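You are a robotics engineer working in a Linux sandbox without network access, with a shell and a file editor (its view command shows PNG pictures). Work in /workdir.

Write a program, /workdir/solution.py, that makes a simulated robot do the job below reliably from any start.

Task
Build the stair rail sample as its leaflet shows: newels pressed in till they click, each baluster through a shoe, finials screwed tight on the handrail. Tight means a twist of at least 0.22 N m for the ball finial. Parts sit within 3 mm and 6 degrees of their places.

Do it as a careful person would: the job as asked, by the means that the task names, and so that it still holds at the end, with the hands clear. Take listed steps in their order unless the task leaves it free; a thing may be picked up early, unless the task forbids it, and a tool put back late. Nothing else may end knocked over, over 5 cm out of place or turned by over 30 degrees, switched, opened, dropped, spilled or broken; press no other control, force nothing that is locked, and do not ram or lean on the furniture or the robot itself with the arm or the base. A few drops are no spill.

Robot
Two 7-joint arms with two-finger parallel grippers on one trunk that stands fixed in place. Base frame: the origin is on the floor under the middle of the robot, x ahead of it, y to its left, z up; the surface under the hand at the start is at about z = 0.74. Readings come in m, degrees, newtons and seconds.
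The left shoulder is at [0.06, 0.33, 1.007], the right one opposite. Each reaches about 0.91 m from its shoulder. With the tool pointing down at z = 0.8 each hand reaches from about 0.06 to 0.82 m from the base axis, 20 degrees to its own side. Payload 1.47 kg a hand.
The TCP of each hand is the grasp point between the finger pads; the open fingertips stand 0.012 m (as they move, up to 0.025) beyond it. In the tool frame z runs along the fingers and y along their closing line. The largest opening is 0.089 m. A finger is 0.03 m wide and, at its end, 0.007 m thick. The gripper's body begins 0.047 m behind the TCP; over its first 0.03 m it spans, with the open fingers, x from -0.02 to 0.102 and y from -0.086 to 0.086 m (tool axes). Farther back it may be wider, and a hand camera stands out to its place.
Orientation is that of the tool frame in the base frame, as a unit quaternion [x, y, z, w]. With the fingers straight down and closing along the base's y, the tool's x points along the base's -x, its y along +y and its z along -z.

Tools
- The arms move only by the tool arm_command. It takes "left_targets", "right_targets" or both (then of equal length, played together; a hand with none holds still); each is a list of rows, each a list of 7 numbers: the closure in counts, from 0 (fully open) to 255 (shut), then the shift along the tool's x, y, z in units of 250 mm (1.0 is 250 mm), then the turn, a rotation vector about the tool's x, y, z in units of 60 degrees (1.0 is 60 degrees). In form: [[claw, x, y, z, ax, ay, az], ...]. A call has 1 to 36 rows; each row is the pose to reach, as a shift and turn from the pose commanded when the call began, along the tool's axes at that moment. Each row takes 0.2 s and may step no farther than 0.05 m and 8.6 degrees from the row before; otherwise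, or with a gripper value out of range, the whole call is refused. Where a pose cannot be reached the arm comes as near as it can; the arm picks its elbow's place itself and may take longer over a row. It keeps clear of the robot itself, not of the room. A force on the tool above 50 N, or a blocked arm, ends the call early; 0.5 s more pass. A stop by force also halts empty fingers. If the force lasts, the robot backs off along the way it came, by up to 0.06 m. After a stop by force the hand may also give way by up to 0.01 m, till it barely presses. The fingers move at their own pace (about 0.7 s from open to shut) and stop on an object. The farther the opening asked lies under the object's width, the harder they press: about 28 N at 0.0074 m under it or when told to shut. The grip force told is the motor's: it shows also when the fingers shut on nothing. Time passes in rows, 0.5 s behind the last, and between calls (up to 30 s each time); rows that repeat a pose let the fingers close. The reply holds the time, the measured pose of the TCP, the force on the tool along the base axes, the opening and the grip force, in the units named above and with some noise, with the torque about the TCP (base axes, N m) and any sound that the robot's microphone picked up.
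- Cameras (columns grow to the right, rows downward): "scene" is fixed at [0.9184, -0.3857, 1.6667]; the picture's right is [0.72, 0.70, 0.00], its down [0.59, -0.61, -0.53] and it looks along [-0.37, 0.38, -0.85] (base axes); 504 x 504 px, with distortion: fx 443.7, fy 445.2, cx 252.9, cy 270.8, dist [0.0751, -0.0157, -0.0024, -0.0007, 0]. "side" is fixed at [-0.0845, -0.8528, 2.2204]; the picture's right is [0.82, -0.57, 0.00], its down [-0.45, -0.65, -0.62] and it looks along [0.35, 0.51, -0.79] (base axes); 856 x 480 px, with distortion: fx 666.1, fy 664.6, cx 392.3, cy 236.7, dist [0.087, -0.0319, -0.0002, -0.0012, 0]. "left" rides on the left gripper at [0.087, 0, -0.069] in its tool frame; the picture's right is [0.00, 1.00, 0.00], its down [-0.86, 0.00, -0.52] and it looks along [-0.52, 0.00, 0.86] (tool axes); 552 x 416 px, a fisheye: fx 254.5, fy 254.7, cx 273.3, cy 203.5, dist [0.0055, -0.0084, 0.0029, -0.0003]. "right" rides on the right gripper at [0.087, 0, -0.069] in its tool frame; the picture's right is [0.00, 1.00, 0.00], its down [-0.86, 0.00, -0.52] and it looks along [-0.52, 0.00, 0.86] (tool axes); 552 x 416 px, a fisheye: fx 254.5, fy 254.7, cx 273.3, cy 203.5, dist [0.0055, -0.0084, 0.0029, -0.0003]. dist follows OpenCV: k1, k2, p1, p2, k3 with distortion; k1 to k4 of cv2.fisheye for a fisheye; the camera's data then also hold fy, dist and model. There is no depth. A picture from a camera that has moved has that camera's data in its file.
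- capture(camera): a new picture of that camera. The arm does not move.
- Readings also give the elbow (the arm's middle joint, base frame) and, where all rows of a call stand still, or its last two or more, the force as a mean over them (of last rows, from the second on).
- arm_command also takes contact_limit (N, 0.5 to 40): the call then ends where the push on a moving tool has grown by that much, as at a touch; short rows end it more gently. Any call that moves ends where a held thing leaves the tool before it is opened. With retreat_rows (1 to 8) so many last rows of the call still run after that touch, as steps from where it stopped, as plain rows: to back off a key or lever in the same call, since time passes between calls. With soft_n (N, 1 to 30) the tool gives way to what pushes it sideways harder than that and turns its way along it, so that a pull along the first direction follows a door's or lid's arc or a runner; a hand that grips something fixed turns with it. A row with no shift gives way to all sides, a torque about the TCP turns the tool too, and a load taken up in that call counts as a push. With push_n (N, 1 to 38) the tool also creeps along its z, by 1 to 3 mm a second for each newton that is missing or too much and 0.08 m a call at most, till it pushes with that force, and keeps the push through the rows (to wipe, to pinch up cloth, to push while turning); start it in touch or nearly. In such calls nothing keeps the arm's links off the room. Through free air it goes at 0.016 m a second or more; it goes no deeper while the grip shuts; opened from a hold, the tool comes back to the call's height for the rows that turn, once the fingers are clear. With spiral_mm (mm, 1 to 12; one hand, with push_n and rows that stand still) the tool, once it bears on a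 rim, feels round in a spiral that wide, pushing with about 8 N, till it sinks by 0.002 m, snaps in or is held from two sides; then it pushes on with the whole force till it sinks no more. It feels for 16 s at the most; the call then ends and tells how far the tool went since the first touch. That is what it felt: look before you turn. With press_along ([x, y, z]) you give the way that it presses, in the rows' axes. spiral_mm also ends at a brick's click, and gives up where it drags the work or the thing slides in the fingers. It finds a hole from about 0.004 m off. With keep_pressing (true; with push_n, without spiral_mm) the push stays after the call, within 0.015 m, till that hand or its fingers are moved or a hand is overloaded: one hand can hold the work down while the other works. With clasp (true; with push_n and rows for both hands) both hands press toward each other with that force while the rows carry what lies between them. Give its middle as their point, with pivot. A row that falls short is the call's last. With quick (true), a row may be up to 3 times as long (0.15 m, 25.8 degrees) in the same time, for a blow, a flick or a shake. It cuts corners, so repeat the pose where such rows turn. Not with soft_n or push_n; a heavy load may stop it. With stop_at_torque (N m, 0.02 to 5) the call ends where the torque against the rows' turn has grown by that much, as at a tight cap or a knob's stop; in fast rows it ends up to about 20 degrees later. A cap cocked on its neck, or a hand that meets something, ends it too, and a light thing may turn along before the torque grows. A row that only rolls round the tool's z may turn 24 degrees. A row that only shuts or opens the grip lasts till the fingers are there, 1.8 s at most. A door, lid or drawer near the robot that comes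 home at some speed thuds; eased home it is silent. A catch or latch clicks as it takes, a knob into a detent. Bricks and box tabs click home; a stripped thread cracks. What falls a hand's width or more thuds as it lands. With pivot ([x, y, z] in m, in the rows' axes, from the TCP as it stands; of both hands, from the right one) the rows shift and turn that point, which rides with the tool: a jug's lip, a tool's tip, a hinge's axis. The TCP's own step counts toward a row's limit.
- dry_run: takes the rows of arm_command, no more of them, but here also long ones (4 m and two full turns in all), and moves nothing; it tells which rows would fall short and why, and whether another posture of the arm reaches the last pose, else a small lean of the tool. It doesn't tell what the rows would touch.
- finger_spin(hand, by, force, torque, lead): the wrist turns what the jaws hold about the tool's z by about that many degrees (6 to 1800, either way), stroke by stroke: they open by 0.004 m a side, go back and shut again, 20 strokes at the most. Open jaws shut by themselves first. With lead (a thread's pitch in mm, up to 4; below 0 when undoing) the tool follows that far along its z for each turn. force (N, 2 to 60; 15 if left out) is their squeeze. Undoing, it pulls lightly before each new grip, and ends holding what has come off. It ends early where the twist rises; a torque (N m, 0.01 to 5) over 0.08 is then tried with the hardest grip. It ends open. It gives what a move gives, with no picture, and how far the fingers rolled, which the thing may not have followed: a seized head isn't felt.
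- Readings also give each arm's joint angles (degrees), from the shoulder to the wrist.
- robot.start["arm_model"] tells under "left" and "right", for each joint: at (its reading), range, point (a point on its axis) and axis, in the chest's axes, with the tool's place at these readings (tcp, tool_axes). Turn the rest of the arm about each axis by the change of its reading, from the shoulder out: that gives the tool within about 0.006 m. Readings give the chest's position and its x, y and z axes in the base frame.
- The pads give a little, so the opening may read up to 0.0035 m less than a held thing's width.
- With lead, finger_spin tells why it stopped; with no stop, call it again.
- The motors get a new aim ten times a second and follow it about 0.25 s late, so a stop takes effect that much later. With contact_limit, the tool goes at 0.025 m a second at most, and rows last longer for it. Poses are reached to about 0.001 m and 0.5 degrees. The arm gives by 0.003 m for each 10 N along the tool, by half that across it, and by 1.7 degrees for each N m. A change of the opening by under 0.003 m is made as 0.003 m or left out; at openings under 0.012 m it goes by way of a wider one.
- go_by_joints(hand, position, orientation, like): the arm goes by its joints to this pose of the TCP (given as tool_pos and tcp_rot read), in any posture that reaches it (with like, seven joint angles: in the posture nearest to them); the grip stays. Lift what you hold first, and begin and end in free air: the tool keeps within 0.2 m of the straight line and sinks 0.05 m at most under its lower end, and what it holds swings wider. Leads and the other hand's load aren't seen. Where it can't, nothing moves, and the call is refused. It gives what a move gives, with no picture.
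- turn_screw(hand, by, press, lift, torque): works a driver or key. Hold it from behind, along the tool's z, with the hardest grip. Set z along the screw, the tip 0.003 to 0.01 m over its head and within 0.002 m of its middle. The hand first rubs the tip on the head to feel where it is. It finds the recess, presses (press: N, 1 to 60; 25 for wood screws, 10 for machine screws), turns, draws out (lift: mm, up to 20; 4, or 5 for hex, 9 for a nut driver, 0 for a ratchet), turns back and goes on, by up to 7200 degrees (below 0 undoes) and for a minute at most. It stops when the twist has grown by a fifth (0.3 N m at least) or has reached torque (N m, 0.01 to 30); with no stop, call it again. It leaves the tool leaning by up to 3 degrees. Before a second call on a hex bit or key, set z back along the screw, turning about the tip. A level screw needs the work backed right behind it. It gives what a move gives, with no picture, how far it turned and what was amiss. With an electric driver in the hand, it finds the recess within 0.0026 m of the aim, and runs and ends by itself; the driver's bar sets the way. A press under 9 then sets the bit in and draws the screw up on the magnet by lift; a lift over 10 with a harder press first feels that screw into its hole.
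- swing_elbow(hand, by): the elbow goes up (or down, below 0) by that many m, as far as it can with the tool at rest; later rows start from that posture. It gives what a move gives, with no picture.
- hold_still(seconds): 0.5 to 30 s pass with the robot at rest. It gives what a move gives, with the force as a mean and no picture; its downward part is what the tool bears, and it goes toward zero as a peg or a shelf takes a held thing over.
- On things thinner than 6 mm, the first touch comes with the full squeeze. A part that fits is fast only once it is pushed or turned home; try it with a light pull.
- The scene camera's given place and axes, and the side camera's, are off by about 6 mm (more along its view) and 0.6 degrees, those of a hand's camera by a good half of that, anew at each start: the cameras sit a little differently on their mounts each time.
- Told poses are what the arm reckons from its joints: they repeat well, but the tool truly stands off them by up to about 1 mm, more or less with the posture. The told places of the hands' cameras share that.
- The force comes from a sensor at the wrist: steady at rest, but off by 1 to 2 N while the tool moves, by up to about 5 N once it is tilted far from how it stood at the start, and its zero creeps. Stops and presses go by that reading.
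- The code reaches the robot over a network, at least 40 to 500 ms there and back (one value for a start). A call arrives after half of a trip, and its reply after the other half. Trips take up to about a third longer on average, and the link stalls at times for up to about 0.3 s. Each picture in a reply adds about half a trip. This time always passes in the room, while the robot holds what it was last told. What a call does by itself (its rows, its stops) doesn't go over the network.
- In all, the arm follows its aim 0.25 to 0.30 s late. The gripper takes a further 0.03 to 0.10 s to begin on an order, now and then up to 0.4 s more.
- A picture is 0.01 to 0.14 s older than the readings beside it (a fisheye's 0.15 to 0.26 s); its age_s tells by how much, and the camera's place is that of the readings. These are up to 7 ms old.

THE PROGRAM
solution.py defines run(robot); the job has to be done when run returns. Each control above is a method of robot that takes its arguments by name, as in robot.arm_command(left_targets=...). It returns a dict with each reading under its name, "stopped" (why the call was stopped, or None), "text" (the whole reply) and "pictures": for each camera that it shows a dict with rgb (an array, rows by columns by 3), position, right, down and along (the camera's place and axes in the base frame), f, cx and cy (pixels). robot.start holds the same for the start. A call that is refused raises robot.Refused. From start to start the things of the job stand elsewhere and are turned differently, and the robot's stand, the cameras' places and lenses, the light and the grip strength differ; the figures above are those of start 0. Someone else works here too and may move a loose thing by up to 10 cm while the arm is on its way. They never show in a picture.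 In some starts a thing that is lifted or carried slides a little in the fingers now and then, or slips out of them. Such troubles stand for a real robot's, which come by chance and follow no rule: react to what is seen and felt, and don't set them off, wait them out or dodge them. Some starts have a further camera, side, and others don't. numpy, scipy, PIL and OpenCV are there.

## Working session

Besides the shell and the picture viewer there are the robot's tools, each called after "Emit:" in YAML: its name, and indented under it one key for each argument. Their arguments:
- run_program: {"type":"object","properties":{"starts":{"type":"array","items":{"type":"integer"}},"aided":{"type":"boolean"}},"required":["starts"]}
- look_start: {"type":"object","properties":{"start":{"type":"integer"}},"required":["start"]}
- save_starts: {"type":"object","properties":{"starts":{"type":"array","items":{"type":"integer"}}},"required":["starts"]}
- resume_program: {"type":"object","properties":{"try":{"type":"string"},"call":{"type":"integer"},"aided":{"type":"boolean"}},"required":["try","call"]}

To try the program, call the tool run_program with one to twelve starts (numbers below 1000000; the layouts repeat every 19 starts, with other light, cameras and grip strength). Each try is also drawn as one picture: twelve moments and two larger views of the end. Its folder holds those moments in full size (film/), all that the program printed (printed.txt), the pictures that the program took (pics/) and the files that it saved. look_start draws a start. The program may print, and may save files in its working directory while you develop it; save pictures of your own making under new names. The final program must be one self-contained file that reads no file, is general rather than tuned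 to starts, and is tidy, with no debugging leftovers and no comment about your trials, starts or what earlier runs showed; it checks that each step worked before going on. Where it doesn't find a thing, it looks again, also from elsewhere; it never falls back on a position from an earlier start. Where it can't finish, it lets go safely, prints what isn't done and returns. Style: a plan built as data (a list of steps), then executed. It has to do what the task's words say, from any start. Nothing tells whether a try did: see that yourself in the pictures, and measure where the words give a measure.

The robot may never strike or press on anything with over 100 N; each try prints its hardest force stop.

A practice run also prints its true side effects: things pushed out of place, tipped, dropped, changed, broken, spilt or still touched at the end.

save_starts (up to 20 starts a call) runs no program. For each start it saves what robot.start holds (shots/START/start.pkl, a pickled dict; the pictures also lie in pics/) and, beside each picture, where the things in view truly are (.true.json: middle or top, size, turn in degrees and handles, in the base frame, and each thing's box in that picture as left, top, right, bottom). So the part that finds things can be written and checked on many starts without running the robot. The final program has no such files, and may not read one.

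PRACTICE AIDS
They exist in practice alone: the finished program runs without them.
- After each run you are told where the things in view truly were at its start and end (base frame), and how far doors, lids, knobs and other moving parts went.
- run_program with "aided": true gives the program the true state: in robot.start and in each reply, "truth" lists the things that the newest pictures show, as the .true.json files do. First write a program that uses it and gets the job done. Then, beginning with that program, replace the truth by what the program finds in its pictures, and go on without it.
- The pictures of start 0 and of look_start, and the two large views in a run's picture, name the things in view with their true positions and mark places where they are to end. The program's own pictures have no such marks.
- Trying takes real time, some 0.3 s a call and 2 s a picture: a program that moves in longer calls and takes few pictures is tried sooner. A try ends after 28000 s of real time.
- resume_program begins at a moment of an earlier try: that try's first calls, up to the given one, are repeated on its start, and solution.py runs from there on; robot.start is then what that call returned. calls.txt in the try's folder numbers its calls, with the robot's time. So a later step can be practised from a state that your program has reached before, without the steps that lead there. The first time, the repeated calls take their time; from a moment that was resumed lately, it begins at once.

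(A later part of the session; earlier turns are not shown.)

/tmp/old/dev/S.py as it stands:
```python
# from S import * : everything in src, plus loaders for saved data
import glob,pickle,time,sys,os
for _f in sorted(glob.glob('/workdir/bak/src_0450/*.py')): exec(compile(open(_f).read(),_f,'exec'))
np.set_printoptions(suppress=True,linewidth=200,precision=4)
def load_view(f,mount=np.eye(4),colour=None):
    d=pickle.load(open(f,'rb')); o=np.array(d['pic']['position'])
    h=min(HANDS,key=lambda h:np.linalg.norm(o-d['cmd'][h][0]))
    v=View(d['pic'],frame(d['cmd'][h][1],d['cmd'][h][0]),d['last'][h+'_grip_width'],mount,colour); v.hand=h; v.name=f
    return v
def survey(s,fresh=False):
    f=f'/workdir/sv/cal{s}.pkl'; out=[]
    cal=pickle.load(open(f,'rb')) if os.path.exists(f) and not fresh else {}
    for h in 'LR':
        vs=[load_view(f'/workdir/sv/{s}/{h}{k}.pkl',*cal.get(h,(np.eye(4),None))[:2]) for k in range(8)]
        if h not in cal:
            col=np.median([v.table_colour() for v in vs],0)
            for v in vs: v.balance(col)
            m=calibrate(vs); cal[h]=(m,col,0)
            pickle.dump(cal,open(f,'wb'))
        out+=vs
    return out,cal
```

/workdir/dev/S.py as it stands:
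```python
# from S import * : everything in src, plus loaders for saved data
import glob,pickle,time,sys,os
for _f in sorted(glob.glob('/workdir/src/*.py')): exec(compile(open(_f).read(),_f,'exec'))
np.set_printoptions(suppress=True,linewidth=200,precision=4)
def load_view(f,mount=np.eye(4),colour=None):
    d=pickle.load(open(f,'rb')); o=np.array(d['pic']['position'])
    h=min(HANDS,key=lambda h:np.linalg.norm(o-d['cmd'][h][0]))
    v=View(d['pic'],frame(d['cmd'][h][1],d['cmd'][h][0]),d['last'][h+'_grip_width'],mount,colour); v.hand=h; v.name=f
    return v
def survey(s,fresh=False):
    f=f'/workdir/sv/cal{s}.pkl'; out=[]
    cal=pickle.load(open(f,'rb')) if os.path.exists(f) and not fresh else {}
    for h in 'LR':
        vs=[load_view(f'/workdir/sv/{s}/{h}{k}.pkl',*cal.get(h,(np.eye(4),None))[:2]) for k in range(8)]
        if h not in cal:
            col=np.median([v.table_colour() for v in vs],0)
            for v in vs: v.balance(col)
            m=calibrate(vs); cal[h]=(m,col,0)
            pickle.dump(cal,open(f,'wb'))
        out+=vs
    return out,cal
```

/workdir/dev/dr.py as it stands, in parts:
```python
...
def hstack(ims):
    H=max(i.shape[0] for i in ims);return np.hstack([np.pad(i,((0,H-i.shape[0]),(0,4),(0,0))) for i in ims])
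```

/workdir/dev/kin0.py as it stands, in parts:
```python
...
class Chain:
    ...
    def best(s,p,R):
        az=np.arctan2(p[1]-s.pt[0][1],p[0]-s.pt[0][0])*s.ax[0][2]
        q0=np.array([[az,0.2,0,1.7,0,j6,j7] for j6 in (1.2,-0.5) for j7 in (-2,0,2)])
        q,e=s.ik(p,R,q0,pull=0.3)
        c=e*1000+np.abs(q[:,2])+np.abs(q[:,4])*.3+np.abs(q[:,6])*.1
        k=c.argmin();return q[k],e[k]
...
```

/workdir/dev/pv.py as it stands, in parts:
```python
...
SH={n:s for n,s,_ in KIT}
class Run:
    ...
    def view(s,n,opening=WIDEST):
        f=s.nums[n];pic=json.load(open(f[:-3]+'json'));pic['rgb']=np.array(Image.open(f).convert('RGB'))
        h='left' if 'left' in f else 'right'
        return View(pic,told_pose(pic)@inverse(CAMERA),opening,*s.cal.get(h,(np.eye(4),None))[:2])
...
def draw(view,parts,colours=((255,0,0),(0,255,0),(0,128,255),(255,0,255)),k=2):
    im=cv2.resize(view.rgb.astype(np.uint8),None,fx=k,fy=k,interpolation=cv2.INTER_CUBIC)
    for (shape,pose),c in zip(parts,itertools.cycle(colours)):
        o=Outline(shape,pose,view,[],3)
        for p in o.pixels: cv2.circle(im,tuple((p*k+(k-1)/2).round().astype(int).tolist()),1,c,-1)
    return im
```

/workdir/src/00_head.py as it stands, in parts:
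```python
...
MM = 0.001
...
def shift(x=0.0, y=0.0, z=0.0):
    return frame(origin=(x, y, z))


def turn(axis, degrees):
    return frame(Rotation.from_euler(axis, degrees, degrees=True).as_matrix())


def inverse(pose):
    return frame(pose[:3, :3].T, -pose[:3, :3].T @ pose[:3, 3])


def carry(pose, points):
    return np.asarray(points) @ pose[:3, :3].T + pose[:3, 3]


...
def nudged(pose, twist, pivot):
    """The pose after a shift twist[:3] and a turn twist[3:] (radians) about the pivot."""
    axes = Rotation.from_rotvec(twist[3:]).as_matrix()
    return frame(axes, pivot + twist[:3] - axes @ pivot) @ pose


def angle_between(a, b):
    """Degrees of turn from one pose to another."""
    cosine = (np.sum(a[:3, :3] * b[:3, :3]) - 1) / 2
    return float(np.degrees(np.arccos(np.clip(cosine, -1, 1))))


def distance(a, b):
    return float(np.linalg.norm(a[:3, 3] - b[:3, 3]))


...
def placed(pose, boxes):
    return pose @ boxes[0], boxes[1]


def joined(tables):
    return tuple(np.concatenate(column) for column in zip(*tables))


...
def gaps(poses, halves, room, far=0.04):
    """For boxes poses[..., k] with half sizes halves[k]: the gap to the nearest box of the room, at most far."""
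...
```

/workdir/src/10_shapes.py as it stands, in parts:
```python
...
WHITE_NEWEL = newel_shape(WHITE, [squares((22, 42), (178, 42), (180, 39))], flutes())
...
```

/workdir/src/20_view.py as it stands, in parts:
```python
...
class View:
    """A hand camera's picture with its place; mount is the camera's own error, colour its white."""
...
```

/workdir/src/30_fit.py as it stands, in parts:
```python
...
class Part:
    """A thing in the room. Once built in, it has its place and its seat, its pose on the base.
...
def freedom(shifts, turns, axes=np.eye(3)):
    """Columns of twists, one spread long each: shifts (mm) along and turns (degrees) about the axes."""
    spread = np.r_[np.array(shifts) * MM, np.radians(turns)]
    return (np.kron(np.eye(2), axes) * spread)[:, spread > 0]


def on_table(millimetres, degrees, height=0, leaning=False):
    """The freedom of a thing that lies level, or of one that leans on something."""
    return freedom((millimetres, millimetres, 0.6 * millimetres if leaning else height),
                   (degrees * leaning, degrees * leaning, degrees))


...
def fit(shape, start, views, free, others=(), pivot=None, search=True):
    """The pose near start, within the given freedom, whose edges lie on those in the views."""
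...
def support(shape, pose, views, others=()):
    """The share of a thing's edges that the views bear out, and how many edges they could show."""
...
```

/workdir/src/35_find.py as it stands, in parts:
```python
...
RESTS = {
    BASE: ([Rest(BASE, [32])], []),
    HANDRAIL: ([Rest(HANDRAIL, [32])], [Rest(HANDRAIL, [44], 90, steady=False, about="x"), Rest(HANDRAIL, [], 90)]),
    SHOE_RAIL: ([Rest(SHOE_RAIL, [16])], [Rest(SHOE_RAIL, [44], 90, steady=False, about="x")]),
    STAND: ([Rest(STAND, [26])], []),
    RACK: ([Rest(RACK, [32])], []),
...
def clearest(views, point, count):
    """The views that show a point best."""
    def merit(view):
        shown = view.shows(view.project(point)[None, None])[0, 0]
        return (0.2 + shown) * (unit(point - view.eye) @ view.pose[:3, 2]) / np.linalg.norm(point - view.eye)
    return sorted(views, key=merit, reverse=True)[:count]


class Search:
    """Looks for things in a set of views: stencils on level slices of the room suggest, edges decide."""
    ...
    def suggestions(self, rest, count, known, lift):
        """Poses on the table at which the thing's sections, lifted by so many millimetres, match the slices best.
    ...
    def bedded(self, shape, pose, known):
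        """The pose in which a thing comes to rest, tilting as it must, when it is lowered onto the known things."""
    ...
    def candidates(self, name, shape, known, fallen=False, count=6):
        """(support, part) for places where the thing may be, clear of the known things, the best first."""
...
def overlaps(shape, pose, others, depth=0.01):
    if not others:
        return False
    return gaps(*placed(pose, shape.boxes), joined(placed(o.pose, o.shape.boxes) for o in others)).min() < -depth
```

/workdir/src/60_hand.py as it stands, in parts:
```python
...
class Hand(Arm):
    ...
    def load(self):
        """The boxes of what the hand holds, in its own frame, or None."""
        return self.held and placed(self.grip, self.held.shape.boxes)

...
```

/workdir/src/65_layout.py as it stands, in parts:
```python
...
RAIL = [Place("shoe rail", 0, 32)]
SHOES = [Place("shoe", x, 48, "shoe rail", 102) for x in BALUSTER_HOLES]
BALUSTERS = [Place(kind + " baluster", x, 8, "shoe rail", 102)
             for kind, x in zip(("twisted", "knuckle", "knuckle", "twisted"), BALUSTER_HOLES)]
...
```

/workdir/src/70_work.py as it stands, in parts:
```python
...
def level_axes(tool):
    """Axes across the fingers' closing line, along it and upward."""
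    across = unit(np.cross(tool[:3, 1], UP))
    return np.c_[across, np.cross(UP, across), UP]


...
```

View /workdir/v/a.png

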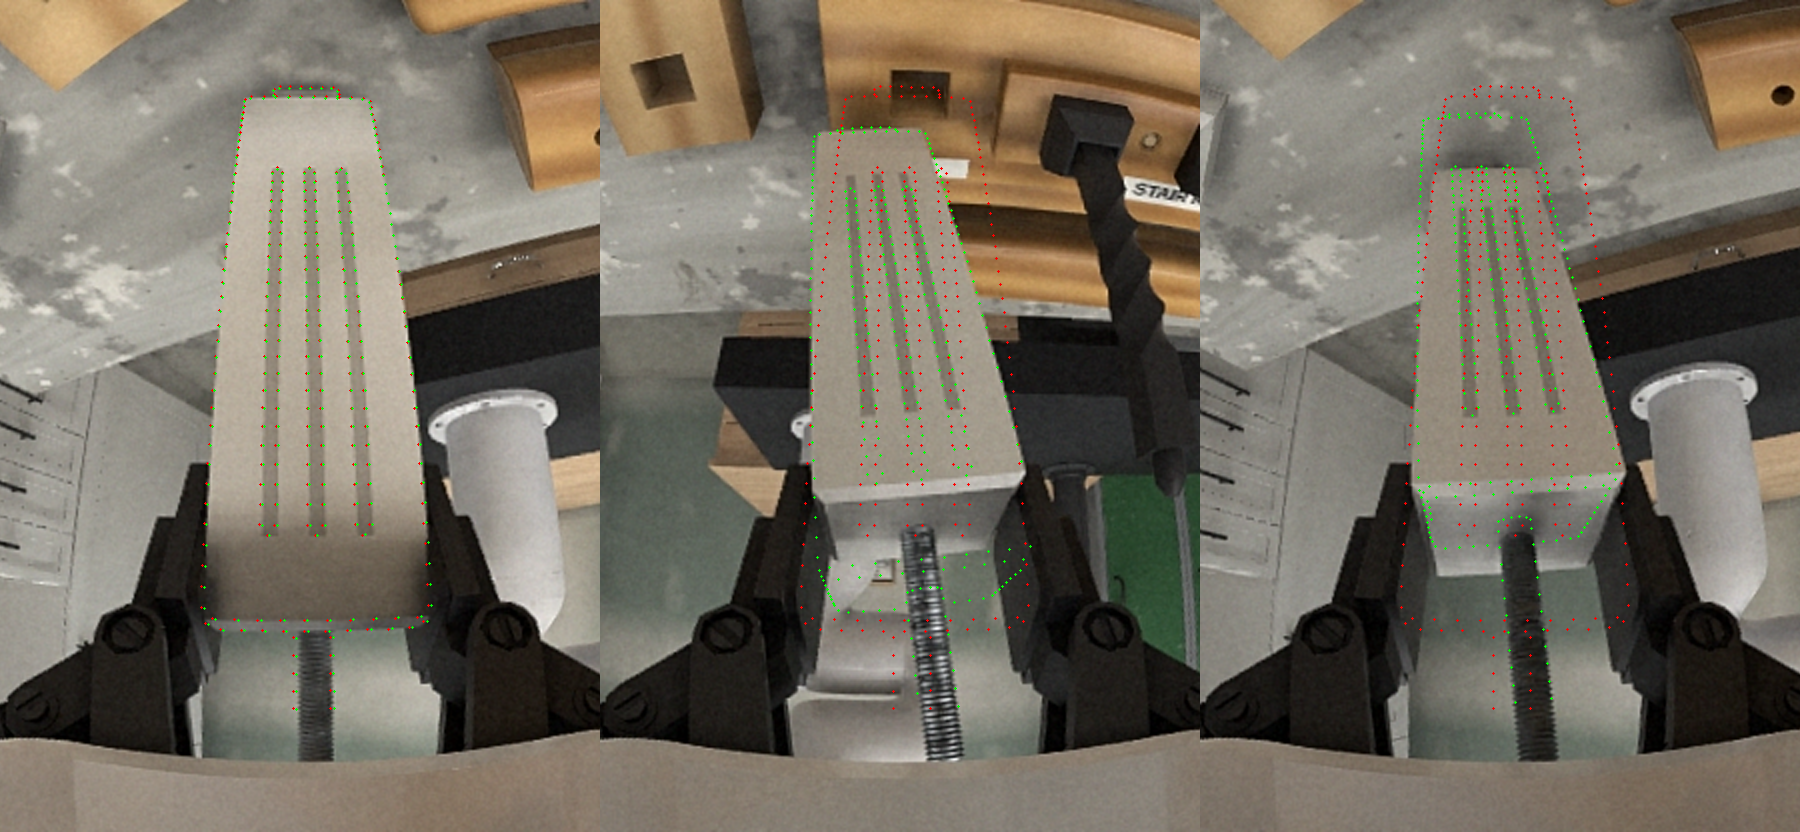

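```bash
cd /workdir/dev; export OMP_NUM_THREADS=1 OPENBLAS_NUM_THREADS=1; cat > x22.py <<'E'
from pv import *
R=Run('023_start117');P=[Part(n,SH[n],p) for n,p in pickle.load(open('/workdir/runs/023_start117/first.pkl','rb'))]
part=[p for p in P if p.name=='white newel'][0]
v=R.view(564,0.041);part.pose=fit(part.shape,part.pose,[R.view(559,0.052),v],on_table(2.5,2.5,0.6))
grip=inverse(v.tool)@part.pose
ims=[]
for n in (564,569,730):
    v=R.view(n,0.041);p0=v.tool@grip;axes=v.tool[:3,:3];pivot=carry(v.tool,(0,0,0.01));best=[];t=time.time()
    fr=freedom((4,1,4),(3,4,3),axes)
    for sunk,pitch,roll in itertools.product((0.01,0.02,0.03),(-14,-7,0,7,14),(-6,0,6)):
        la=level_axes(v.tool)
        p=nudged(shift(z=-sunk)@p0,np.r_[0,0,0,la@np.radians([roll,pitch,0])],pivot)
        p=fit(part.shape,p,[v],fr,[],pivot)
        p=fit(part.shape,p,[v],fr,[],pivot);best.append((support(part.shape,p,[v])[0],p,(sunk,pitch,roll)))
    best.sort(key=lambda b:-b[0]);print(n,time.time()-t)
    for s,p,st in best[:8]: print('  ',st,round(s,2),'foot',(p-p0)[:3,3]*1000,'top',(carry(p,(0,0,.18))-carry(p0,(0,0,.18)))*1000,'rot',Rotation.from_matrix(p[:3,:3]@p0[:3,:3].T).as_rotvec(degrees=True)@la)
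    ims.append(draw(v,[(part.shape,p0),(part.shape,best[0][1])])[:,250:850])
Image.fromarray(np.hstack(ims)).save('/workdir/v/a.png')
E
python3 x22.py
```

```text
564 1.6086933612823486
   (0.01, 0, 6) 0.67 foot [-1.6275  1.2035 -1.6638] top [ 0.1239 -0.9918 -1.6857] rot [-0.3583 -0.819   0.5751]
   (0.01, 7, 0) 0.66 foot [-1.6497  1.2323 -1.6573] top [ 0.152  -0.9844 -1.68  ] rot [-0.3564 -0.8366  0.5137]
   (0.01, 0, 0) 0.66 foot [-1.6027  1.2196 -1.6636] top [ 0.1341 -0.9623 -1.6852] rot [-0.356  -0.8132  0.4881]
   (0.01, 7, -6) 0.66 foot [-1.7137  1.1409 -1.7061] top [ 0.207  -1.1169 -1.7305] rot [-0.3525 -0.8753  0.8057]
   (0.01, 14, 6) 0.65 foot [0.3596 0.2315 0.0217] top [-0.8154 -0.4305  0.0166] rot [-0.3612  0.2321  0.3961]
   (0.01, 7, 6) 0.64 foot [-2.582   1.5154 -3.1764] top [ 0.3797 -1.273  -3.2223] rot [-0.3503 -1.2467  1.0011]
   (0.01, 0, -6) 0.64 foot [-2.6195  1.5253 -3.2361] top [ 0.407  -1.2811 -3.2834] rot [-0.3458 -1.2676  1.0008]
   (0.01, -7, 6) 0.63 foot [-2.6812  1.5758 -3.3604] top [ 0.4834 -1.3157 -3.4114] rot [-0.3493 -1.3192  0.9856]
569 1.2922494411468506
   (0.02, -7, 0) 0.7 foot [-33.6455  18.0903 -17.6454] top [  1.4846  -0.5646 -22.2363] rot [ -5.8512 -11.3965  -1.1215]
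   (0.03, -14, 0) 0.7 foot [-33.6502  18.0916 -17.6473] top [  1.4801  -0.5614 -22.2379] rot [ -5.8506 -11.3965  -1.1216]
   (0.02, -7, -6) 0.7 foot [-33.6416  18.0897 -17.6448] top [  1.4884  -0.5621 -22.2352] rot [ -5.8502 -11.3964  -1.1214]
   (0.02, -14, -6) 0.7 foot [-33.642   18.0888 -17.6503] top [  1.4754  -0.5629 -22.2384] rot [ -5.8499 -11.3926  -1.1247]
   (0.02, 0, -6) 0.7 foot [-33.6479  18.0785 -17.6515] top [  1.4778  -0.5641 -22.2399] rot [ -5.8477 -11.3946  -1.1168]
   (0.02, -14, 0) 0.7 foot [-33.6424  18.0942 -17.6466] top [  1.4848  -0.5614 -22.2371] rot [ -5.8508 -11.3961  -1.129 ]
   (0.03, -7, -6) 0.7 foot [-33.6589  18.0893 -17.6625] top [  1.449   -0.5642 -22.249 ] rot [ -5.8514 -11.3887  -1.1148]
   (0.03, -7, 0) 0.7 foot [-33.6386  18.0904 -17.6507] top [  1.4799  -0.5629 -22.2391] rot [ -5.8507 -11.3927  -1.1223]
730 1.3286781311035156
   (0.01, -14, 0) 0.62 foot [-41.7584  36.5499 -10.6671] top [  1.5612  -2.0759 -20.3787] rot [ -3.9974 -18.3881  -1.2088]
   (0.03, -14, 0) 0.62 foot [-41.7561  36.5627 -10.6532] top [  1.5575  -2.0779 -20.3667] rot [ -4.0037 -18.3885  -1.2018]
   (0.01, -14, -6) 0.62 foot [-41.7534  36.5473 -10.6641] top [  1.5584  -2.0808 -20.3743] rot [ -4.0019 -18.3856  -1.1927]
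   (0.02, -14, 0) 0.62 foot [-41.7469  36.564  -10.659 ] top [  1.5556  -2.0742 -20.3691] rot [ -4.0032 -18.3853  -1.2114]
   (0.02, -14, -6) 0.62 foot [-41.7455  36.5636 -10.6643] top [  1.5491  -2.0718 -20.3717] rot [ -4.0042 -18.3824  -1.2076]
   (0.02, -14, 6) 0.62 foot [-41.8578  36.5456 -10.6494] top [  1.5454  -2.0781 -20.3819] rot [ -3.9951 -18.4095  -1.1385]
   (0.02, -7, -6) 0.62 foot [-41.7539  36.5521 -10.6712] top [  1.5415  -2.0583 -20.3731] rot [ -3.996  -18.3786  -1.2136]
   (0.03, -14, -6) 0.62 foot [-41.7604  36.573  -10.6774] top [  1.5354  -2.0665 -20.386 ] rot [ -4.0059 -18.3832  -1.203 ]
```

View /workdir/v/a.png

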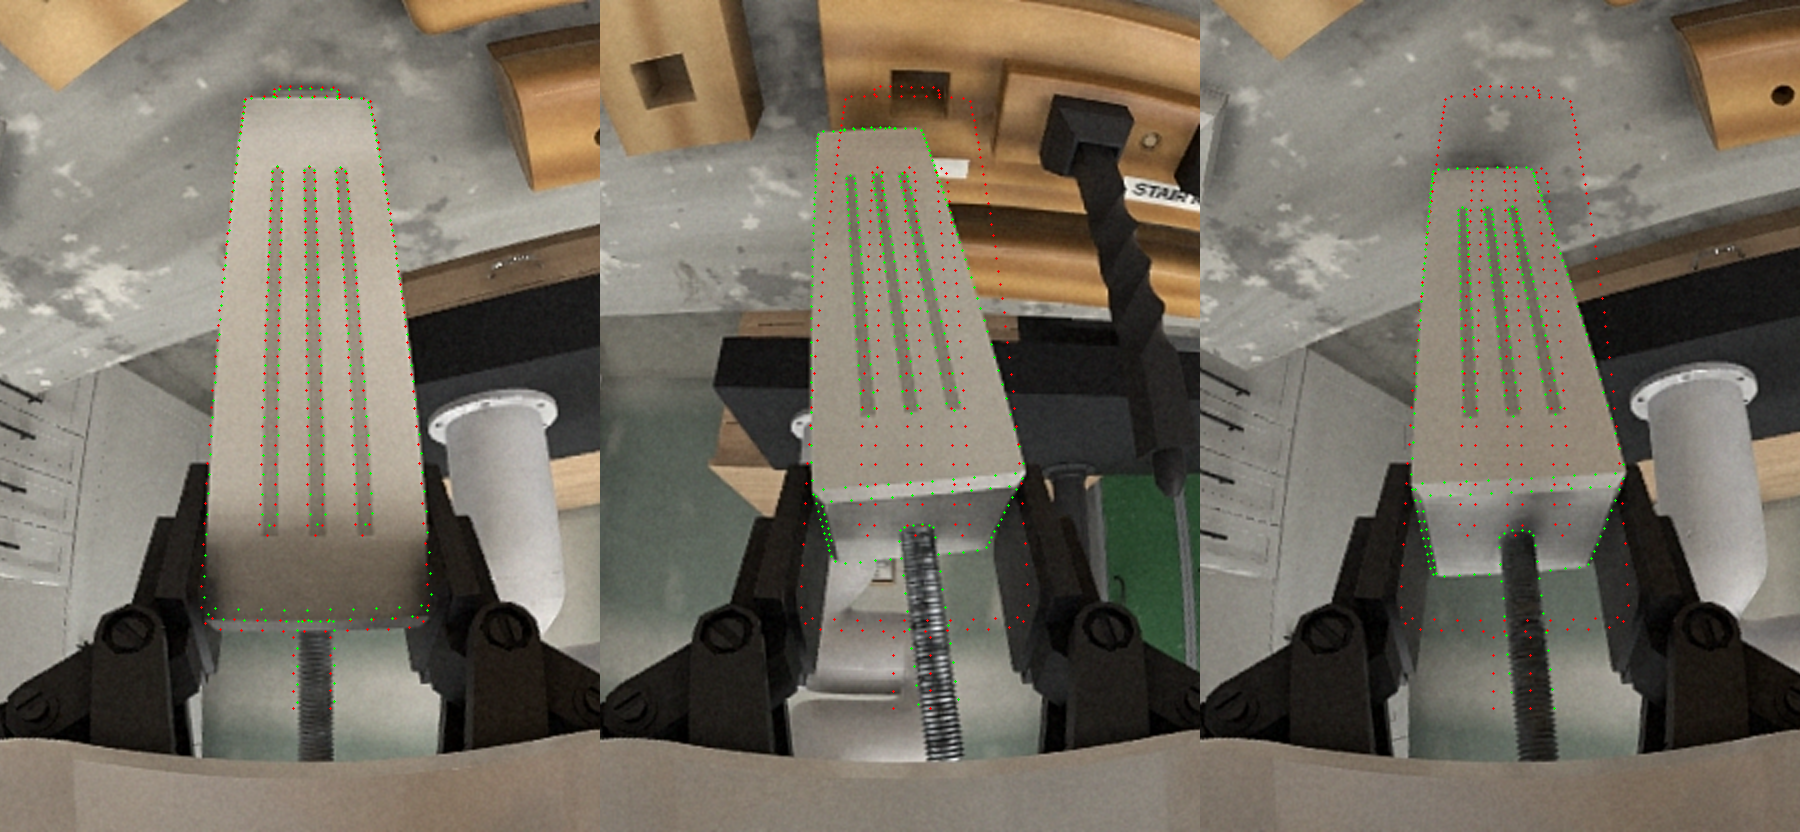

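```bash
cd /workdir/dev; export OMP_NUM_THREADS=1 OPENBLAS_NUM_THREADS=1; cat > x23.py <<'E'
from pv import *
import types
def loadv(d):
    pic=dict(d['pic']);pic['rgb']=cv2.imdecode(pic['rgb'],1)
    v=View(pic,d['tool'],d['opening'],d['mount'],d['colour']);P=[]
    for name,pose,seat,held in d['parts']:
        p=Part(name,SH[name],pose);p.seat=seat;p.held=held;P.append(p)
    return v,P
def err(part,pose,truth):
    T=[t for t in truth or [] if part.name.split()[-1] in t['name'].split()[-1:]]
    if not T: return np.nan
    m=carry(pose,part.shape.middle);return min(np.linalg.norm(m-t['centre']) for t in T)*1000
def one(f):
    d=pickle.load(open(f,'rb'))
    if not any(h for n,_,_,h in d['parts']): return None
    v,P=loadv(d);part=[p for p in P if p.held][0];p0=part.pose;others=[p for p in P if p is not part]
    axes=v.tool[:3,:3];pivot=carry(v.tool,(0,0,0.01));sh=part.shape
    def rd(p,fr,search=True):
        p=fit(sh,p,[v],fr,others,pivot,search);return (p,*support(sh,p,[v],others))
    close=rd(p0,freedom((0.7,0.3,0.7),(0,0.5,0),axes),False)
    slid=[rd(shift(z=-s)@p0,freedom((4,0.3,4),(0,5,0),axes)) for s in (0,0.012)]
    far=max(slid,key=lambda r:r[1]-3*distance(r[0],close[0]))
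    bel=far if far[1]>close[1]+0.1 else close
    wide=None;t=time.time()
    if bel[1]<0.5:
        fr=freedom((4,1,4),(3,4,3),axes);la=level_axes(v.tool);c=[]
        for sunk,pitch,roll in itertools.product((0.01,0.025),(-14,-7,0,7,14),(-6,0,6)):
            c.append(rd(rd(nudged(shift(z=-sunk)@p0,np.r_[0,0,0,la@np.radians([roll,pitch,0])],pivot),fr)[0],fr))
        wide=max(c,key=lambda r:r[1])
    return dict(f=f,name=part.name,p0=p0,close=close,far=far,bel=bel,wide=wide,e0=err(part,p0,d['truth']),eb=err(part,bel[0],d['truth']),ew=wide and err(part,wide[0],d['truth']),t=time.time()-t,opening=d['opening'])
if __name__=='__main__':
    out=[]
    for r in sys.argv[1:]:
        for f in sorted(glob.glob(f'/workdir/runs/{r}_start*/v*.pkl')):
            x=one(f)
            if x: out.append(x)
        pickle.dump(out,open(f'/workdir/v/grip_{sys.argv[1]}.pkl','wb'))
E
(timeout 560 python3 x23.py 020 018 > /tmp/a.log 2>&1 &) ; timeout 560 python3 x23.py 019 016; sleep 5; cat /tmp/a.log; ls -la ../v/grip*
```

```text
-rw-r--r-- 1 agent agent 438210 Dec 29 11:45 ../v/grip_019.pkl
-rw-r--r-- 1 agent agent 211354 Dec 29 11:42 ../v/grip_020.pkl
```

```bash
cd /workdir/dev; export OMP_NUM_THREADS=1 OPENBLAS_NUM_THREADS=1; sleep 45; ls -la ../v/grip*; cat > x24.py <<'E'
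from pv import *
D=[x for f in glob.glob('/workdir/v/grip_*.pkl') for x in pickle.load(open(f,'rb'))]
print(len(D))
for n in sorted({x['name'] for x in D}):
    X=[x for x in D if x['name']==n]
    print(n,len(X),'share pct',np.percentile([x['bel'][1] for x in X],[0,5,25,50,95]).round(2),'err pct',np.nanpercentile([x['eb'] for x in X],[50,90,100]).round(1),'t',round(max(x['t'] for x in X),1))
print()
for x in D:
    if x['wide'] and (x['wide'][1]>x['bel'][1]+0.12 or x['eb']>5):
        print(x['f'][14:],x['name'],f"close {x['close'][1]:.2f} far {x['far'][1]:.2f} wide {x['wide'][1]:.2f}/{x['wide'][2]:.0f} e0 {x['e0']:.1f} eb {x['eb']:.1f} ew {x['ew']:.1f} ang {angle_between(x['wide'][0],x['p0']):.0f} w {x['opening']*1000:.1f}")
E
python3 x24.py
```

```text
-rw-r--r-- 1 agent agent 438210 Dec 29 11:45 ../v/grip_019.pkl
-rw-r--r-- 1 agent agent 436288 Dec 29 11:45 ../v/grip_020.pkl
1055
finial 205 share pct [0.27 0.34 0.4  0.44 0.56] err pct [176.8 568.4 881.3] t 1.1
handrail 50 share pct [0.65 0.7  0.74 0.76 0.83] err pct [1.6 2.8 6.2] t 0.0
knuckle baluster 180 share pct [0.17 0.2  0.23 0.25 0.3 ] err pct [1.5 2.4 7.4] t 1.3
oak newel 47 share pct [0.21 0.26 0.33 0.38 0.56] err pct [1.4 2.7 5.6] t 1.6
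oak skirt 47 share pct [0.4  0.5  0.56 0.61 0.69] err pct [1.4 2.1 3.7] t 1.0
shoe 206 share pct [0.22 0.34 0.43 0.47 0.62] err pct [1.5 2.4 4.3] t 1.0
shoe rail 48 share pct [0.57 0.58 0.62 0.65 0.7 ] err pct [1.8 2.6 2.7] t 0.0
twisted baluster 180 share pct [0.06 0.26 0.29 0.32 0.39] err pct [ 1.6  2.7 28.4] t 1.0
white newel 49 share pct [0.37 0.45 0.53 0.59 0.74] err pct [1.6 2.6 4.2] t 1.1
white skirt 43 share pct [0.57 0.61 0.66 0.71 0.79] err pct [1.5 2.2 2.5] t 0.0

020_start86/v0217.pkl finial close 0.50 far 0.50 wide 0.55/68 e0 193.9 eb 194.2 ew 195.0 ang 7 w 33.2
020_start86/v0535.pkl finial close 0.47 far 0.48 wide 0.48/141 e0 343.5 eb 343.2 ew 343.3 ang 1 w 33.2
020_start87/v0201.pkl finial close 0.42 far 0.41 wide 0.42/145 e0 515.6 eb 515.9 ew 515.7 ang 3 w 34.4
020_start87/v0515.pkl finial close 0.41 far 0.42 wide 0.47/109 e0 345.0 eb 344.8 ew 344.0 ang 22 w 34.4
020_start89/v0173.pkl finial close 0.45 far 0.46 wide 0.47/144 e0 355.4 eb 355.9 ew 355.7 ang 10 w 34.3
020_start89/v0191.pkl finial close 0.30 far 0.31 wide 0.32/150 e0 325.1 eb 324.6 ew 324.4 ang 2 w 33.3
020_start89/v0519.pkl finial close 0.34 far 0.34 wide 0.39/109 e0 673.5 eb 673.4 ew 673.7 ang 21 w 33.3
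020_start90/v0185.pkl finial close 0.44 far 0.45 wide 0.46/140 e0 881.5 eb 881.3 ew 881.2 ang 2 w 34.4
020_start90/v0558.pkl finial close 0.42 far 0.43 wide 0.46/109 e0 456.7 eb 456.5 ew 458.4 ang 21 w 34.4
020_start91/v0230.pkl shoe close 0.38 far 0.45 wide 0.51/61 e0 0.3 eb 1.0 ew 33.9 ang 14 w 32.0
020_start91/v0478.pkl finial close 0.46 far 0.47 wide 0.46/88 e0 204.3 eb 204.2 ew 204.3 ang 1 w 33.3
020_start91/v0785.pkl finial close 0.41 far 0.43 wide 0.46/109 e0 355.5 eb 356.2 ew 354.8 ang 21 w 33.3
020_start92/v0170.pkl finial close 0.45 far 0.46 wide 0.52/75 e0 322.3 eb 322.0 ew 320.8 ang 12 w 34.3
020_start92/v0467.pkl finial close 0.43 far 0.44 wide 0.47/109 e0 657.0 eb 657.0 ew 657.4 ang 21 w 34.0
020_start93/v0476.pkl finial close 0.44 far 0.44 wide 0.46/138 e0 662.0 eb 662.0 ew 662.2 ang 2 w 34.4
020_start94/v0505.pkl finial close 0.38 far 0.39 wide 0.45/108 e0 343.6 eb 343.6 ew 343.1 ang 21 w 33.9
020_start95/v0587.pkl finial close 0.44 far 0.45 wide 0.46/145 e0 343.1 eb 343.0 ew 343.1 ang 5 w 33.9
020_start96/v0201.pkl shoe close 0.26 far 0.25 wide 0.43/115 e0 2.0 eb 2.5 ew 3.7 ang 0 w 32.0
020_start96/v0293.pkl finial close 0.37 far 0.40 wide 0.49/73 e0 84.8 eb 84.5 ew 82.0 ang 11 w 34.1
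020_start96/v0602.pkl finial close 0.40 far 0.39 wide 0.47/109 e0 474.6 eb 474.6 ew 475.6 ang 21 w 34.1
020_start97/v0173.pkl finial close 0.34 far 0.34 wide 0.35/142 e0 93.9 eb 94.5 ew 94.6 ang 1 w 34.4
020_start97/v0213.pkl twisted baluster close 0.28 far 0.32 wide 0.44/139 e0 0.9 eb 1.3 ew 9.5 ang 9 w 12.7
020_start97/v0484.pkl finial close 0.36 far 0.36 wide 0.43/108 e0 665.5 eb 665.4 ew 665.8 ang 21 w 34.1
018_start62/v0230.pkl finial close 0.29 far 0.29 wide 0.29/146 e0 845.9 eb 846.3 ew 846.1 ang 4 w 34.3
018_start62/v0338.pkl twisted baluster close 0.25 far 0.33 wide 0.34/169 e0 4.6 eb 5.1 ew 10.0 ang 11 w 12.7
018_start62/v0527.pkl finial close 0.36 far 0.39 wide 0.41/140 e0 347.7 eb 347.5 ew 348.3 ang 4 w 34.0
018_start63/v0477.pkl finial close 0.36 far 0.36 wide 0.41/109 e0 431.5 eb 431.3 ew 432.4 ang 21 w 34.1
018_start64/v0467.pkl finial close 0.39 far 0.40 wide 0.44/109 e0 576.3 eb 576.2 ew 577.0 ang 21 w 34.0
018_start65/v0194.pkl finial close 0.34 far 0.37 wide 0.42/84 e0 178.2 eb 178.7 ew 181.3 ang 13 w 34.0
018_start65/v0586.pkl finial close 0.37 far 0.38 wide 0.43/107 e0 333.3 eb 334.2 ew 334.1 ang 20 w 34.4
018_start65/v0612.pkl finial close 0.38 far 0.41 wide 0.52/83 e0 1.8 eb 2.1 ew 4.1 ang 32 w 33.2
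018_start66/v0544.pkl finial close 0.36 far 0.36 wide 0.40/108 e0 379.9 eb 379.7 ew 381.9 ang 21 w 34.0
018_start67/v0228.pkl finial close 0.49 far 0.49 wide 0.50/135 e0 554.9 eb 555.0 ew 555.1 ang 3 w 51.2
018_start67/v0246.pkl finial close 0.44 far 0.45 wide 0.52/78 e0 383.8 eb 382.6 ew 382.5 ang 17 w 33.2
018_start67/v0564.pkl finial close 0.40 far 0.40 wide 0.44/105 e0 411.8 eb 410.6 ew 410.8 ang 22 w 33.2
018_start68/v0198.pkl finial close 0.32 far 0.32 wide 0.32/145 e0 524.4 eb 524.7 ew 524.7 ang 1 w 34.3
018_start68/v0510.pkl finial close 0.32 far 0.34 wide 0.39/107 e0 343.4 eb 343.4 ew 344.5 ang 22 w 34.0
018_start69/v0523.pkl finial close 0.47 far 0.47 wide 0.53/110 e0 709.4 eb 709.5 ew 708.5 ang 22 w 34.0
018_start70/v0405.pkl twisted baluster close 0.17 far 0.27 wide 0.27/106 e0 4.9 eb 7.3 ew 6.9 ang 3 w 12.8
018_start71/v0179.pkl finial close 0.41 far 0.42 wide 0.42/140 e0 880.7 eb 880.5 ew 880.3 ang 2 w 34.4
018_start71/v0219.pkl twisted baluster close 0.06 far 0.13 wide 0.43/128 e0 26.2 eb 26.1 ew 7.4 ang 6 w 9.2
018_start71/v0222.pkl twisted baluster close 0.04 far 0.22 wide 0.45/117 e0 26.0 eb 28.4 ew 9.4 ang 5 w 9.2
018_start71/v0547.pkl finial close 0.42 far 0.44 wide 0.47/109 e0 338.3 eb 338.2 ew 340.6 ang 21 w 34.0
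018_start72/v0174.pkl finial close 0.47 far 0.47 wide 0.48/141 e0 471.5 eb 471.7 ew 472.0 ang 4 w 34.0
018_start72/v0193.pkl finial close 0.42 far 0.42 wide 0.47/73 e0 248.1 eb 248.1 ew 247.1 ang 13 w 33.2
018_start72/v0499.pkl finial close 0.38 far 0.39 wide 0.44/110 e0 362.5 eb 362.6 ew 361.0 ang 22 w 33.2
018_start73/v0171.pkl finial close 0.39 far 0.39 wide 0.45/85 e0 322.8 eb 322.7 ew 322.8 ang 12 w 34.5
018_start73/v0467.pkl finial close 0.43 far 0.43 wide 0.46/109 e0 634.9 eb 634.9 ew 635.2 ang 22 w 34.0
019_start75/v0239.pkl finial close 0.44 far 0.43 wide 0.51/72 e0 284.6 eb 284.1 ew 281.0 ang 16 w 34.4
019_start75/v0542.pkl finial close 0.41 far 0.41 wide 0.43/128 e0 463.4 eb 463.2 ew 463.8 ang 1 w 34.4
019_start76/v0547.pkl finial close 0.40 far 0.40 wide 0.48/112 e0 561.1 eb 561.0 ew 561.9 ang 21 w 33.9
019_start77/v0232.pkl finial close 0.43 far 0.42 wide 0.51/73 e0 109.0 eb 108.5 ew 104.8 ang 19 w 34.4
019_start77/v0603.pkl finial close 0.44 far 0.46 wide 0.49/108 e0 506.2 eb 506.2 ew 508.0 ang 22 w 34.0
019_start78/v0247.pkl finial close 0.39 far 0.39 wide 0.40/144 e0 379.5 eb 379.2 ew 379.1 ang 1 w 33.3
019_start78/v0559.pkl finial close 0.44 far 0.46 wide 0.47/134 e0 343.0 eb 342.9 ew 343.3 ang 3 w 33.3
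019_start79/v0816.pkl finial close 0.42 far 0.43 wide 0.46/109 e0 454.8 eb 454.3 ew 456.2 ang 22 w 34.1
019_start80/v0197.pkl finial close 0.34 far 0.35 wide 0.35/144 e0 80.3 eb 80.4 ew 80.5 ang 3 w 34.4
019_start80/v0356.pkl oak newel close 0.43 far 0.46 wide 0.51/161 e0 5.1 eb 5.6 ew 4.3 ang 1 w 42.2
019_start80/v0645.pkl finial close 0.44 far 0.45 wide 0.46/143 e0 344.6 eb 344.6 ew 344.8 ang 5 w 34.0
019_start81/v0225.pkl finial close 0.33 far 0.34 wide 0.36/144 e0 518.6 eb 518.5 ew 518.6 ang 2 w 34.4
019_start81/v0335.pkl twisted baluster close 0.30 far 0.33 wide 0.43/171 e0 2.4 eb 2.8 ew 7.1 ang 13 w 12.8
019_start81/v0525.pkl finial close 0.43 far 0.45 wide 0.45/148 e0 339.2 eb 339.9 ew 341.0 ang 1 w 34.0
019_start82/v0473.pkl finial close 0.39 far 0.39 wide 0.44/110 e0 434.1 eb 434.1 ew 435.1 ang 20 w 34.0
019_start83/v0524.pkl finial close 0.37 far 0.36 wide 0.43/108 e0 573.6 eb 573.4 ew 574.5 ang 22 w 33.9
019_start84/v0195.pkl finial close 0.40 far 0.40 wide 0.48/79 e0 181.9 eb 182.2 ew 184.5 ang 15 w 34.0
019_start84/v0491.pkl finial close 0.40 far 0.40 wide 0.45/111 e0 409.3 eb 409.5 ew 411.6 ang 21 w 34.0
019_start85/v0275.pkl twisted baluster close 0.17 far 0.26 wide 0.27/103 e0 5.8 eb 5.2 ew 2.8 ang 5 w 12.8
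019_start85/v0278.pkl twisted baluster close 0.16 far 0.25 wide 0.29/107 e0 5.8 eb 4.5 ew 7.0 ang 3 w 12.8
019_start85/v0573.pkl finial close 0.45 far 0.45 wide 0.46/148 e0 344.4 eb 344.4 ew 344.5 ang 3 w 34.0
016_start50/v0301.pkl finial close 0.47 far 0.47 wide 0.54/73 e0 434.3 eb 434.1 ew 433.5 ang 6 w 34.3
016_start50/v0655.pkl finial close 0.45 far 0.45 wide 0.48/110 e0 700.1 eb 700.3 ew 699.4 ang 21 w 34.1
016_start51/v0244.pkl finial close 0.47 far 0.48 wide 0.48/139 e0 123.0 eb 122.9 ew 122.6 ang 17 w 51.3
016_start51/v0266.pkl finial close 0.49 far 0.49 wide 0.50/141 e0 543.1 eb 543.1 ew 543.1 ang 3 w 33.1
016_start52/v0268.pkl finial close 0.40 far 0.39 wide 0.40/141 e0 493.0 eb 492.7 ew 492.4 ang 1 w 34.3
016_start53/v0341.pkl finial close 0.47 far 0.49 wide 0.50/140 e0 368.3 eb 368.2 ew 368.0 ang 6 w 34.0
016_start53/v0719.pkl finial close 0.38 far 0.39 wide 0.40/137 e0 422.0 eb 421.9 ew 421.6 ang 4 w 33.2
016_start54/v0171.pkl finial close 0.43 far 0.44 wide 0.53/84 e0 426.0 eb 426.1 ew 426.9 ang 11 w 34.5
016_start54/v0325.pkl knuckle baluster close 0.18 far 0.41 wide 0.37/60 e0 2.3 eb 7.4 ew 4.9 ang 4 w 12.7
016_start54/v0328.pkl knuckle baluster close 0.18 far 0.45 wide 0.46/53 e0 2.4 eb 6.0 ew 6.5 ang 1 w 12.7
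016_start55/v0773.pkl finial close 0.41 far 0.43 wide 0.43/137 e0 307.8 eb 308.0 ew 309.4 ang 1 w 34.3
016_start56/v0300.pkl shoe close 0.43 far 0.45 wide 0.57/80 e0 1.5 eb 3.2 ew 6.2 ang 1 w 32.0
016_start56/v0358.pkl finial close 0.47 far 0.47 wide 0.52/73 e0 168.7 eb 168.3 ew 167.0 ang 7 w 34.4
016_start56/v0752.pkl finial close 0.43 far 0.43 wide 0.49/110 e0 345.3 eb 345.4 ew 346.1 ang 21 w 34.0
016_start58/v0818.pkl finial close 0.40 far 0.40 wide 0.47/113 e0 439.3 eb 439.2 ew 440.2 ang 22 w 34.0
016_start59/v0263.pkl finial close 0.49 far 0.49 wide 0.52/140 e0 489.5 eb 489.4 ew 489.3 ang 8 w 51.1
016_start59/v0283.pkl finial close 0.33 far 0.43 wide 0.57/145 e0 465.1 eb 465.3 ew 466.2 ang 4 w 51.7
016_start59/v0301.pkl finial close 0.44 far 0.44 wide 0.46/144 e0 774.3 eb 774.3 ew 774.5 ang 1 w 51.1
016_start59/v0318.pkl finial close 0.50 far 0.50 wide 0.52/147 e0 535.2 eb 535.0 ew 535.2 ang 5 w 51.1
016_start59/v0351.pkl finial close 0.46 far 0.46 wide 0.48/147 e0 748.1 eb 747.9 ew 748.0 ang 19 w 51.7
016_start59/v0367.pkl finial close 0.46 far 0.46 wide 0.48/146 e0 771.6 eb 771.6 ew 771.7 ang 5 w 51.1
016_start59/v0384.pkl finial close 0.47 far 0.47 wide 0.48/147 e0 511.6 eb 511.5 ew 511.5 ang 3 w 51.1
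016_start59/v0773.pkl finial close 0.44 far 0.45 wide 0.48/144 e0 643.2 eb 643.2 ew 643.0 ang 5 w 51.1
016_start59/v0791.pkl finial close 0.41 far 0.41 wide 0.44/138 e0 287.6 eb 287.8 ew 287.9 ang 15 w 51.7
016_start59/v0810.pkl finial close 0.40 far 0.41 wide 0.43/138 e0 636.5 eb 636.6 ew 636.4 ang 5 w 51.7
016_start59/v0826.pkl finial close 0.47 far 0.47 wide 0.50/142 e0 593.7 eb 593.5 ew 593.6 ang 2 w 51.7
016_start59/v0842.pkl finial close 0.38 far 0.38 wide 0.39/147 e0 628.4 eb 628.5 ew 628.3 ang 5 w 51.1
016_start59/v0861.pkl finial close 0.27 far 0.27 wide 0.29/143 e0 248.0 eb 248.2 ew 248.6 ang 9 w 51.1
016_start59/v0880.pkl finial close 0.49 far 0.50 wide 0.53/144 e0 525.5 eb 525.4 ew 525.4 ang 5 w 51.7
016_start59/v0952.pkl finial close 0.46 far 0.49 wide 0.52/146 e0 602.2 eb 602.2 ew 602.0 ang 9 w 51.1
016_start59/v0974.pkl finial close 0.30 far 0.32 wide 0.34/145 e0 433.1 eb 433.0 ew 433.1 ang 9 w 51.7
016_start59/v1014.pkl finial close 0.43 far 0.44 wide 0.46/137 e0 344.8 eb 344.9 ew 345.1 ang 2 w 33.1
016_start60/v0692.pkl finial close 0.40 far 0.40 wide 0.46/106 e0 457.2 eb 457.1 ew 458.2 ang 21 w 34.1
016_start61/v0266.pkl finial close 0.41 far 0.41 wide 0.42/145 e0 125.7 eb 126.3 ew 126.5 ang 3 w 34.5
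016_start61/v0655.pkl finial close 0.50 far 0.50 wide 0.54/109 e0 343.8 eb 343.7 ew 343.2 ang 21 w 34.0
```

```bash
cd /workdir/dev; export OMP_NUM_THREADS=1 OPENBLAS_NUM_THREADS=1; cat > x25.py <<'E'
from pv import *
R=Run('023_start117');P=[Part(n,SH[n],p) for n,p in pickle.load(open('/workdir/runs/023_start117/first.pkl','rb'))]
base=P[0];keep=[p for p in P if p.name in('base','leaflet','handrail','newel stand','oak newel','rack','white skirt','oak skirt')]
for pl in RAIL+SHOES+BALUSTERS: keep.append(Part(pl.name,SH[pl.name],base.pose@shift(pl.x*MM,0,pl.z*MM)))
pickle.dump([(p.name,p.pose) for p in keep],open('/workdir/runs/023_start117/late.pkl','wb'))
vs=R.views(738,780);s=Search(vs);rest=RESTS[WHITE_NEWEL][0][0]
for lift in (0,18,36):
    print('lift',lift)
    for pose in list(s.suggestions(rest,4,keep,lift)):
        bed=s.bedded(WHITE_NEWEL,pose,keep) if lift else pose
        m=carry(pose,WHITE_NEWEL.middle)
        if np.linalg.norm(m[:2]-(0.486,0.323))>0.1: print('   far',m*1000);continue
        views=clearest(vs,carry(bed,WHITE_NEWEL.middle),6);leaning=angle_between(pose,bed)>1
        p=fit(WHITE_NEWEL,bed,views,on_table(5,np.degrees(5*MM/rest.reach),0,leaning),keep)
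        print('  ',m*1000,'axis',pose[:3,2].round(2),'bed',carry(bed,WHITE_NEWEL.middle)*1000,round(angle_between(pose,bed)),bed[2,:3].round(2),'ovl',overlaps(WHITE_NEWEL,bed,keep),'fit',carry(p,WHITE_NEWEL.middle)*1000,p[2,:3].round(2),np.round(support(WHITE_NEWEL,p,views,keep),2),overlaps(WHITE_NEWEL,p,keep))
print([(round(a,2),(b.middle*1000).round()) for a,b in s.candidates('white newel',WHITE_NEWEL,keep,True,7)[:5]])
rng=np.random.default_rng(0);best=[];views=clearest(vs,np.array([0.486,0.323,0.779]),6)
for k in range(60):
    p=shift(0.486,0.323,0.779)@turn('z',rng.uniform(-25,25))@turn('y',90-rng.uniform(0,20))@turn('z',rng.uniform(-45,45))@shift(*-WHITE_NEWEL.middle)
    for _ in range(2): p=fit(WHITE_NEWEL,p,views,freedom((4,4,3),(4,4,4)),keep)
    best.append((support(WHITE_NEWEL,p,views,keep)[0],p))
best.sort(key=lambda b:-b[0])
for a,p in best[:3]: print(round(a,2),carry(p,WHITE_NEWEL.middle)*1000,p[:3,2].round(2),p[2,:3].round(2),gaps(*placed(p,WHITE_NEWEL.boxes),joined(placed(o.pose,o.shape.boxes) for o in keep)).min())
pickle.dump(best[0][1],open('/workdir/runs/023_start117/newel.pkl','wb'))
E
python3 x25.py
```

```text
lift 0
   [438. 344. 761.] axis [-0.98  0.2   0.  ] bed [438. 344. 761.] 0 [-1.  0.  0.] ovl True fit [437.3933 338.6917 761.    ] [-1.  0.  0.] [   0.22 2109.52] True
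   [467.3725 337.8963 761.    ] axis [ 0.98 -0.2   0.  ] bed [467.3725 337.8963 761.    ] 0 [-1.  0.  0.] ovl True fit [469.1638 330.1649 761.    ] [-1.  0.  0.] [   0.21 2112.8 ] True
   [486. 334. 761.] axis [ 0.98 -0.2   0.  ] bed [486. 334. 761.] 0 [-1.  0.  0.] ovl True fit [488.1126 331.7398 761.    ] [-1.  0.  0.] [   0.26 2099.57] True
   [456.6275 340.1037 761.    ] axis [-0.98  0.2   0.  ] bed [456.6275 340.1037 761.    ] 0 [-1.  0.  0.] ovl True fit [454.6232 338.5011 761.    ] [-1.  0.  0.] [   0.21 2114.57] True
   far [622.  14. 761.]
   far [627.0973 -15.5638 761.    ]
   far [914. 598. 761.]
   far [887.3634 611.802  761.    ]
lift 18
   [458. 342. 761.] axis [-0.95  0.3   0.  ] bed [458.     342.     779.8733] 17 [-0.96 -0.09 -0.27] ovl False fit [459.5159 341.1486 781.7119] [-0.95 -0.06 -0.3 ] [   0.21 2194.21] False
   [486.5943 332.9246 761.    ] axis [ 0.95 -0.3   0.  ] bed [486.5943 332.9246 788.9172] 16 [-0.96  0.12  0.24] ovl False fit [488.3195 328.6856 780.9225] [-0.98  0.15  0.16] [   0.33 2348.68] False
   far [868. 598. 761.]
   far [896.5943 588.9246 761.    ]
   far [990. 160. 761.]
   far [1018.8875  168.0939  761.    ]
   far [914. 544. 761.]
   far [914. 514. 761.]
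lift 36
   far [978. 180. 761.]
   far [1007.8427  183.0679  761.    ]
   [468. 352. 761.] axis [-0.94  0.33  0.  ] bed [468.     352.     782.4007] 19 [-0.95 -0.09 -0.31] ovl False fit [462.9256 350.4199 782.0569] [-0.96 -0.03 -0.29] [   0.18 2185.31] False
   [496.2678 341.9536 761.    ] axis [ 0.94 -0.33  0.  ] bed [496.2678 341.9536 791.    ] 0 [-1.  0.  0.] ovl False fit [491.2823 340.6685 791.    ] [-1.  0.  0.] [   0.24 2492.87] False
   far [832. 594. 761.]
   far [861.147  586.8971 761.    ]
   far [896. 512. 761.]
   far [896. 542. 761.]
[(0.3, array([488., 329., 781.])), (0.24, array([491., 341., 791.])), (0.21, array([491., 322., 789.])), (0.2, array([957., 137., 797.])), (0.19, array([460., 341., 782.]))]
0.62 [486.1353 323.4302 779.3382] [ 0.96 -0.25  0.12] [-0.48  0.87  0.12] -0.00960429585658628
0.62 [486.139  323.429  779.3396] [ 0.96 -0.25  0.12] [-0.48  0.87  0.12] -0.009603448245020546
0.62 [486.1358 323.4317 779.3377] [ 0.96 -0.25  0.12] [-0.87 -0.48  0.12] -0.009606383687640954
```

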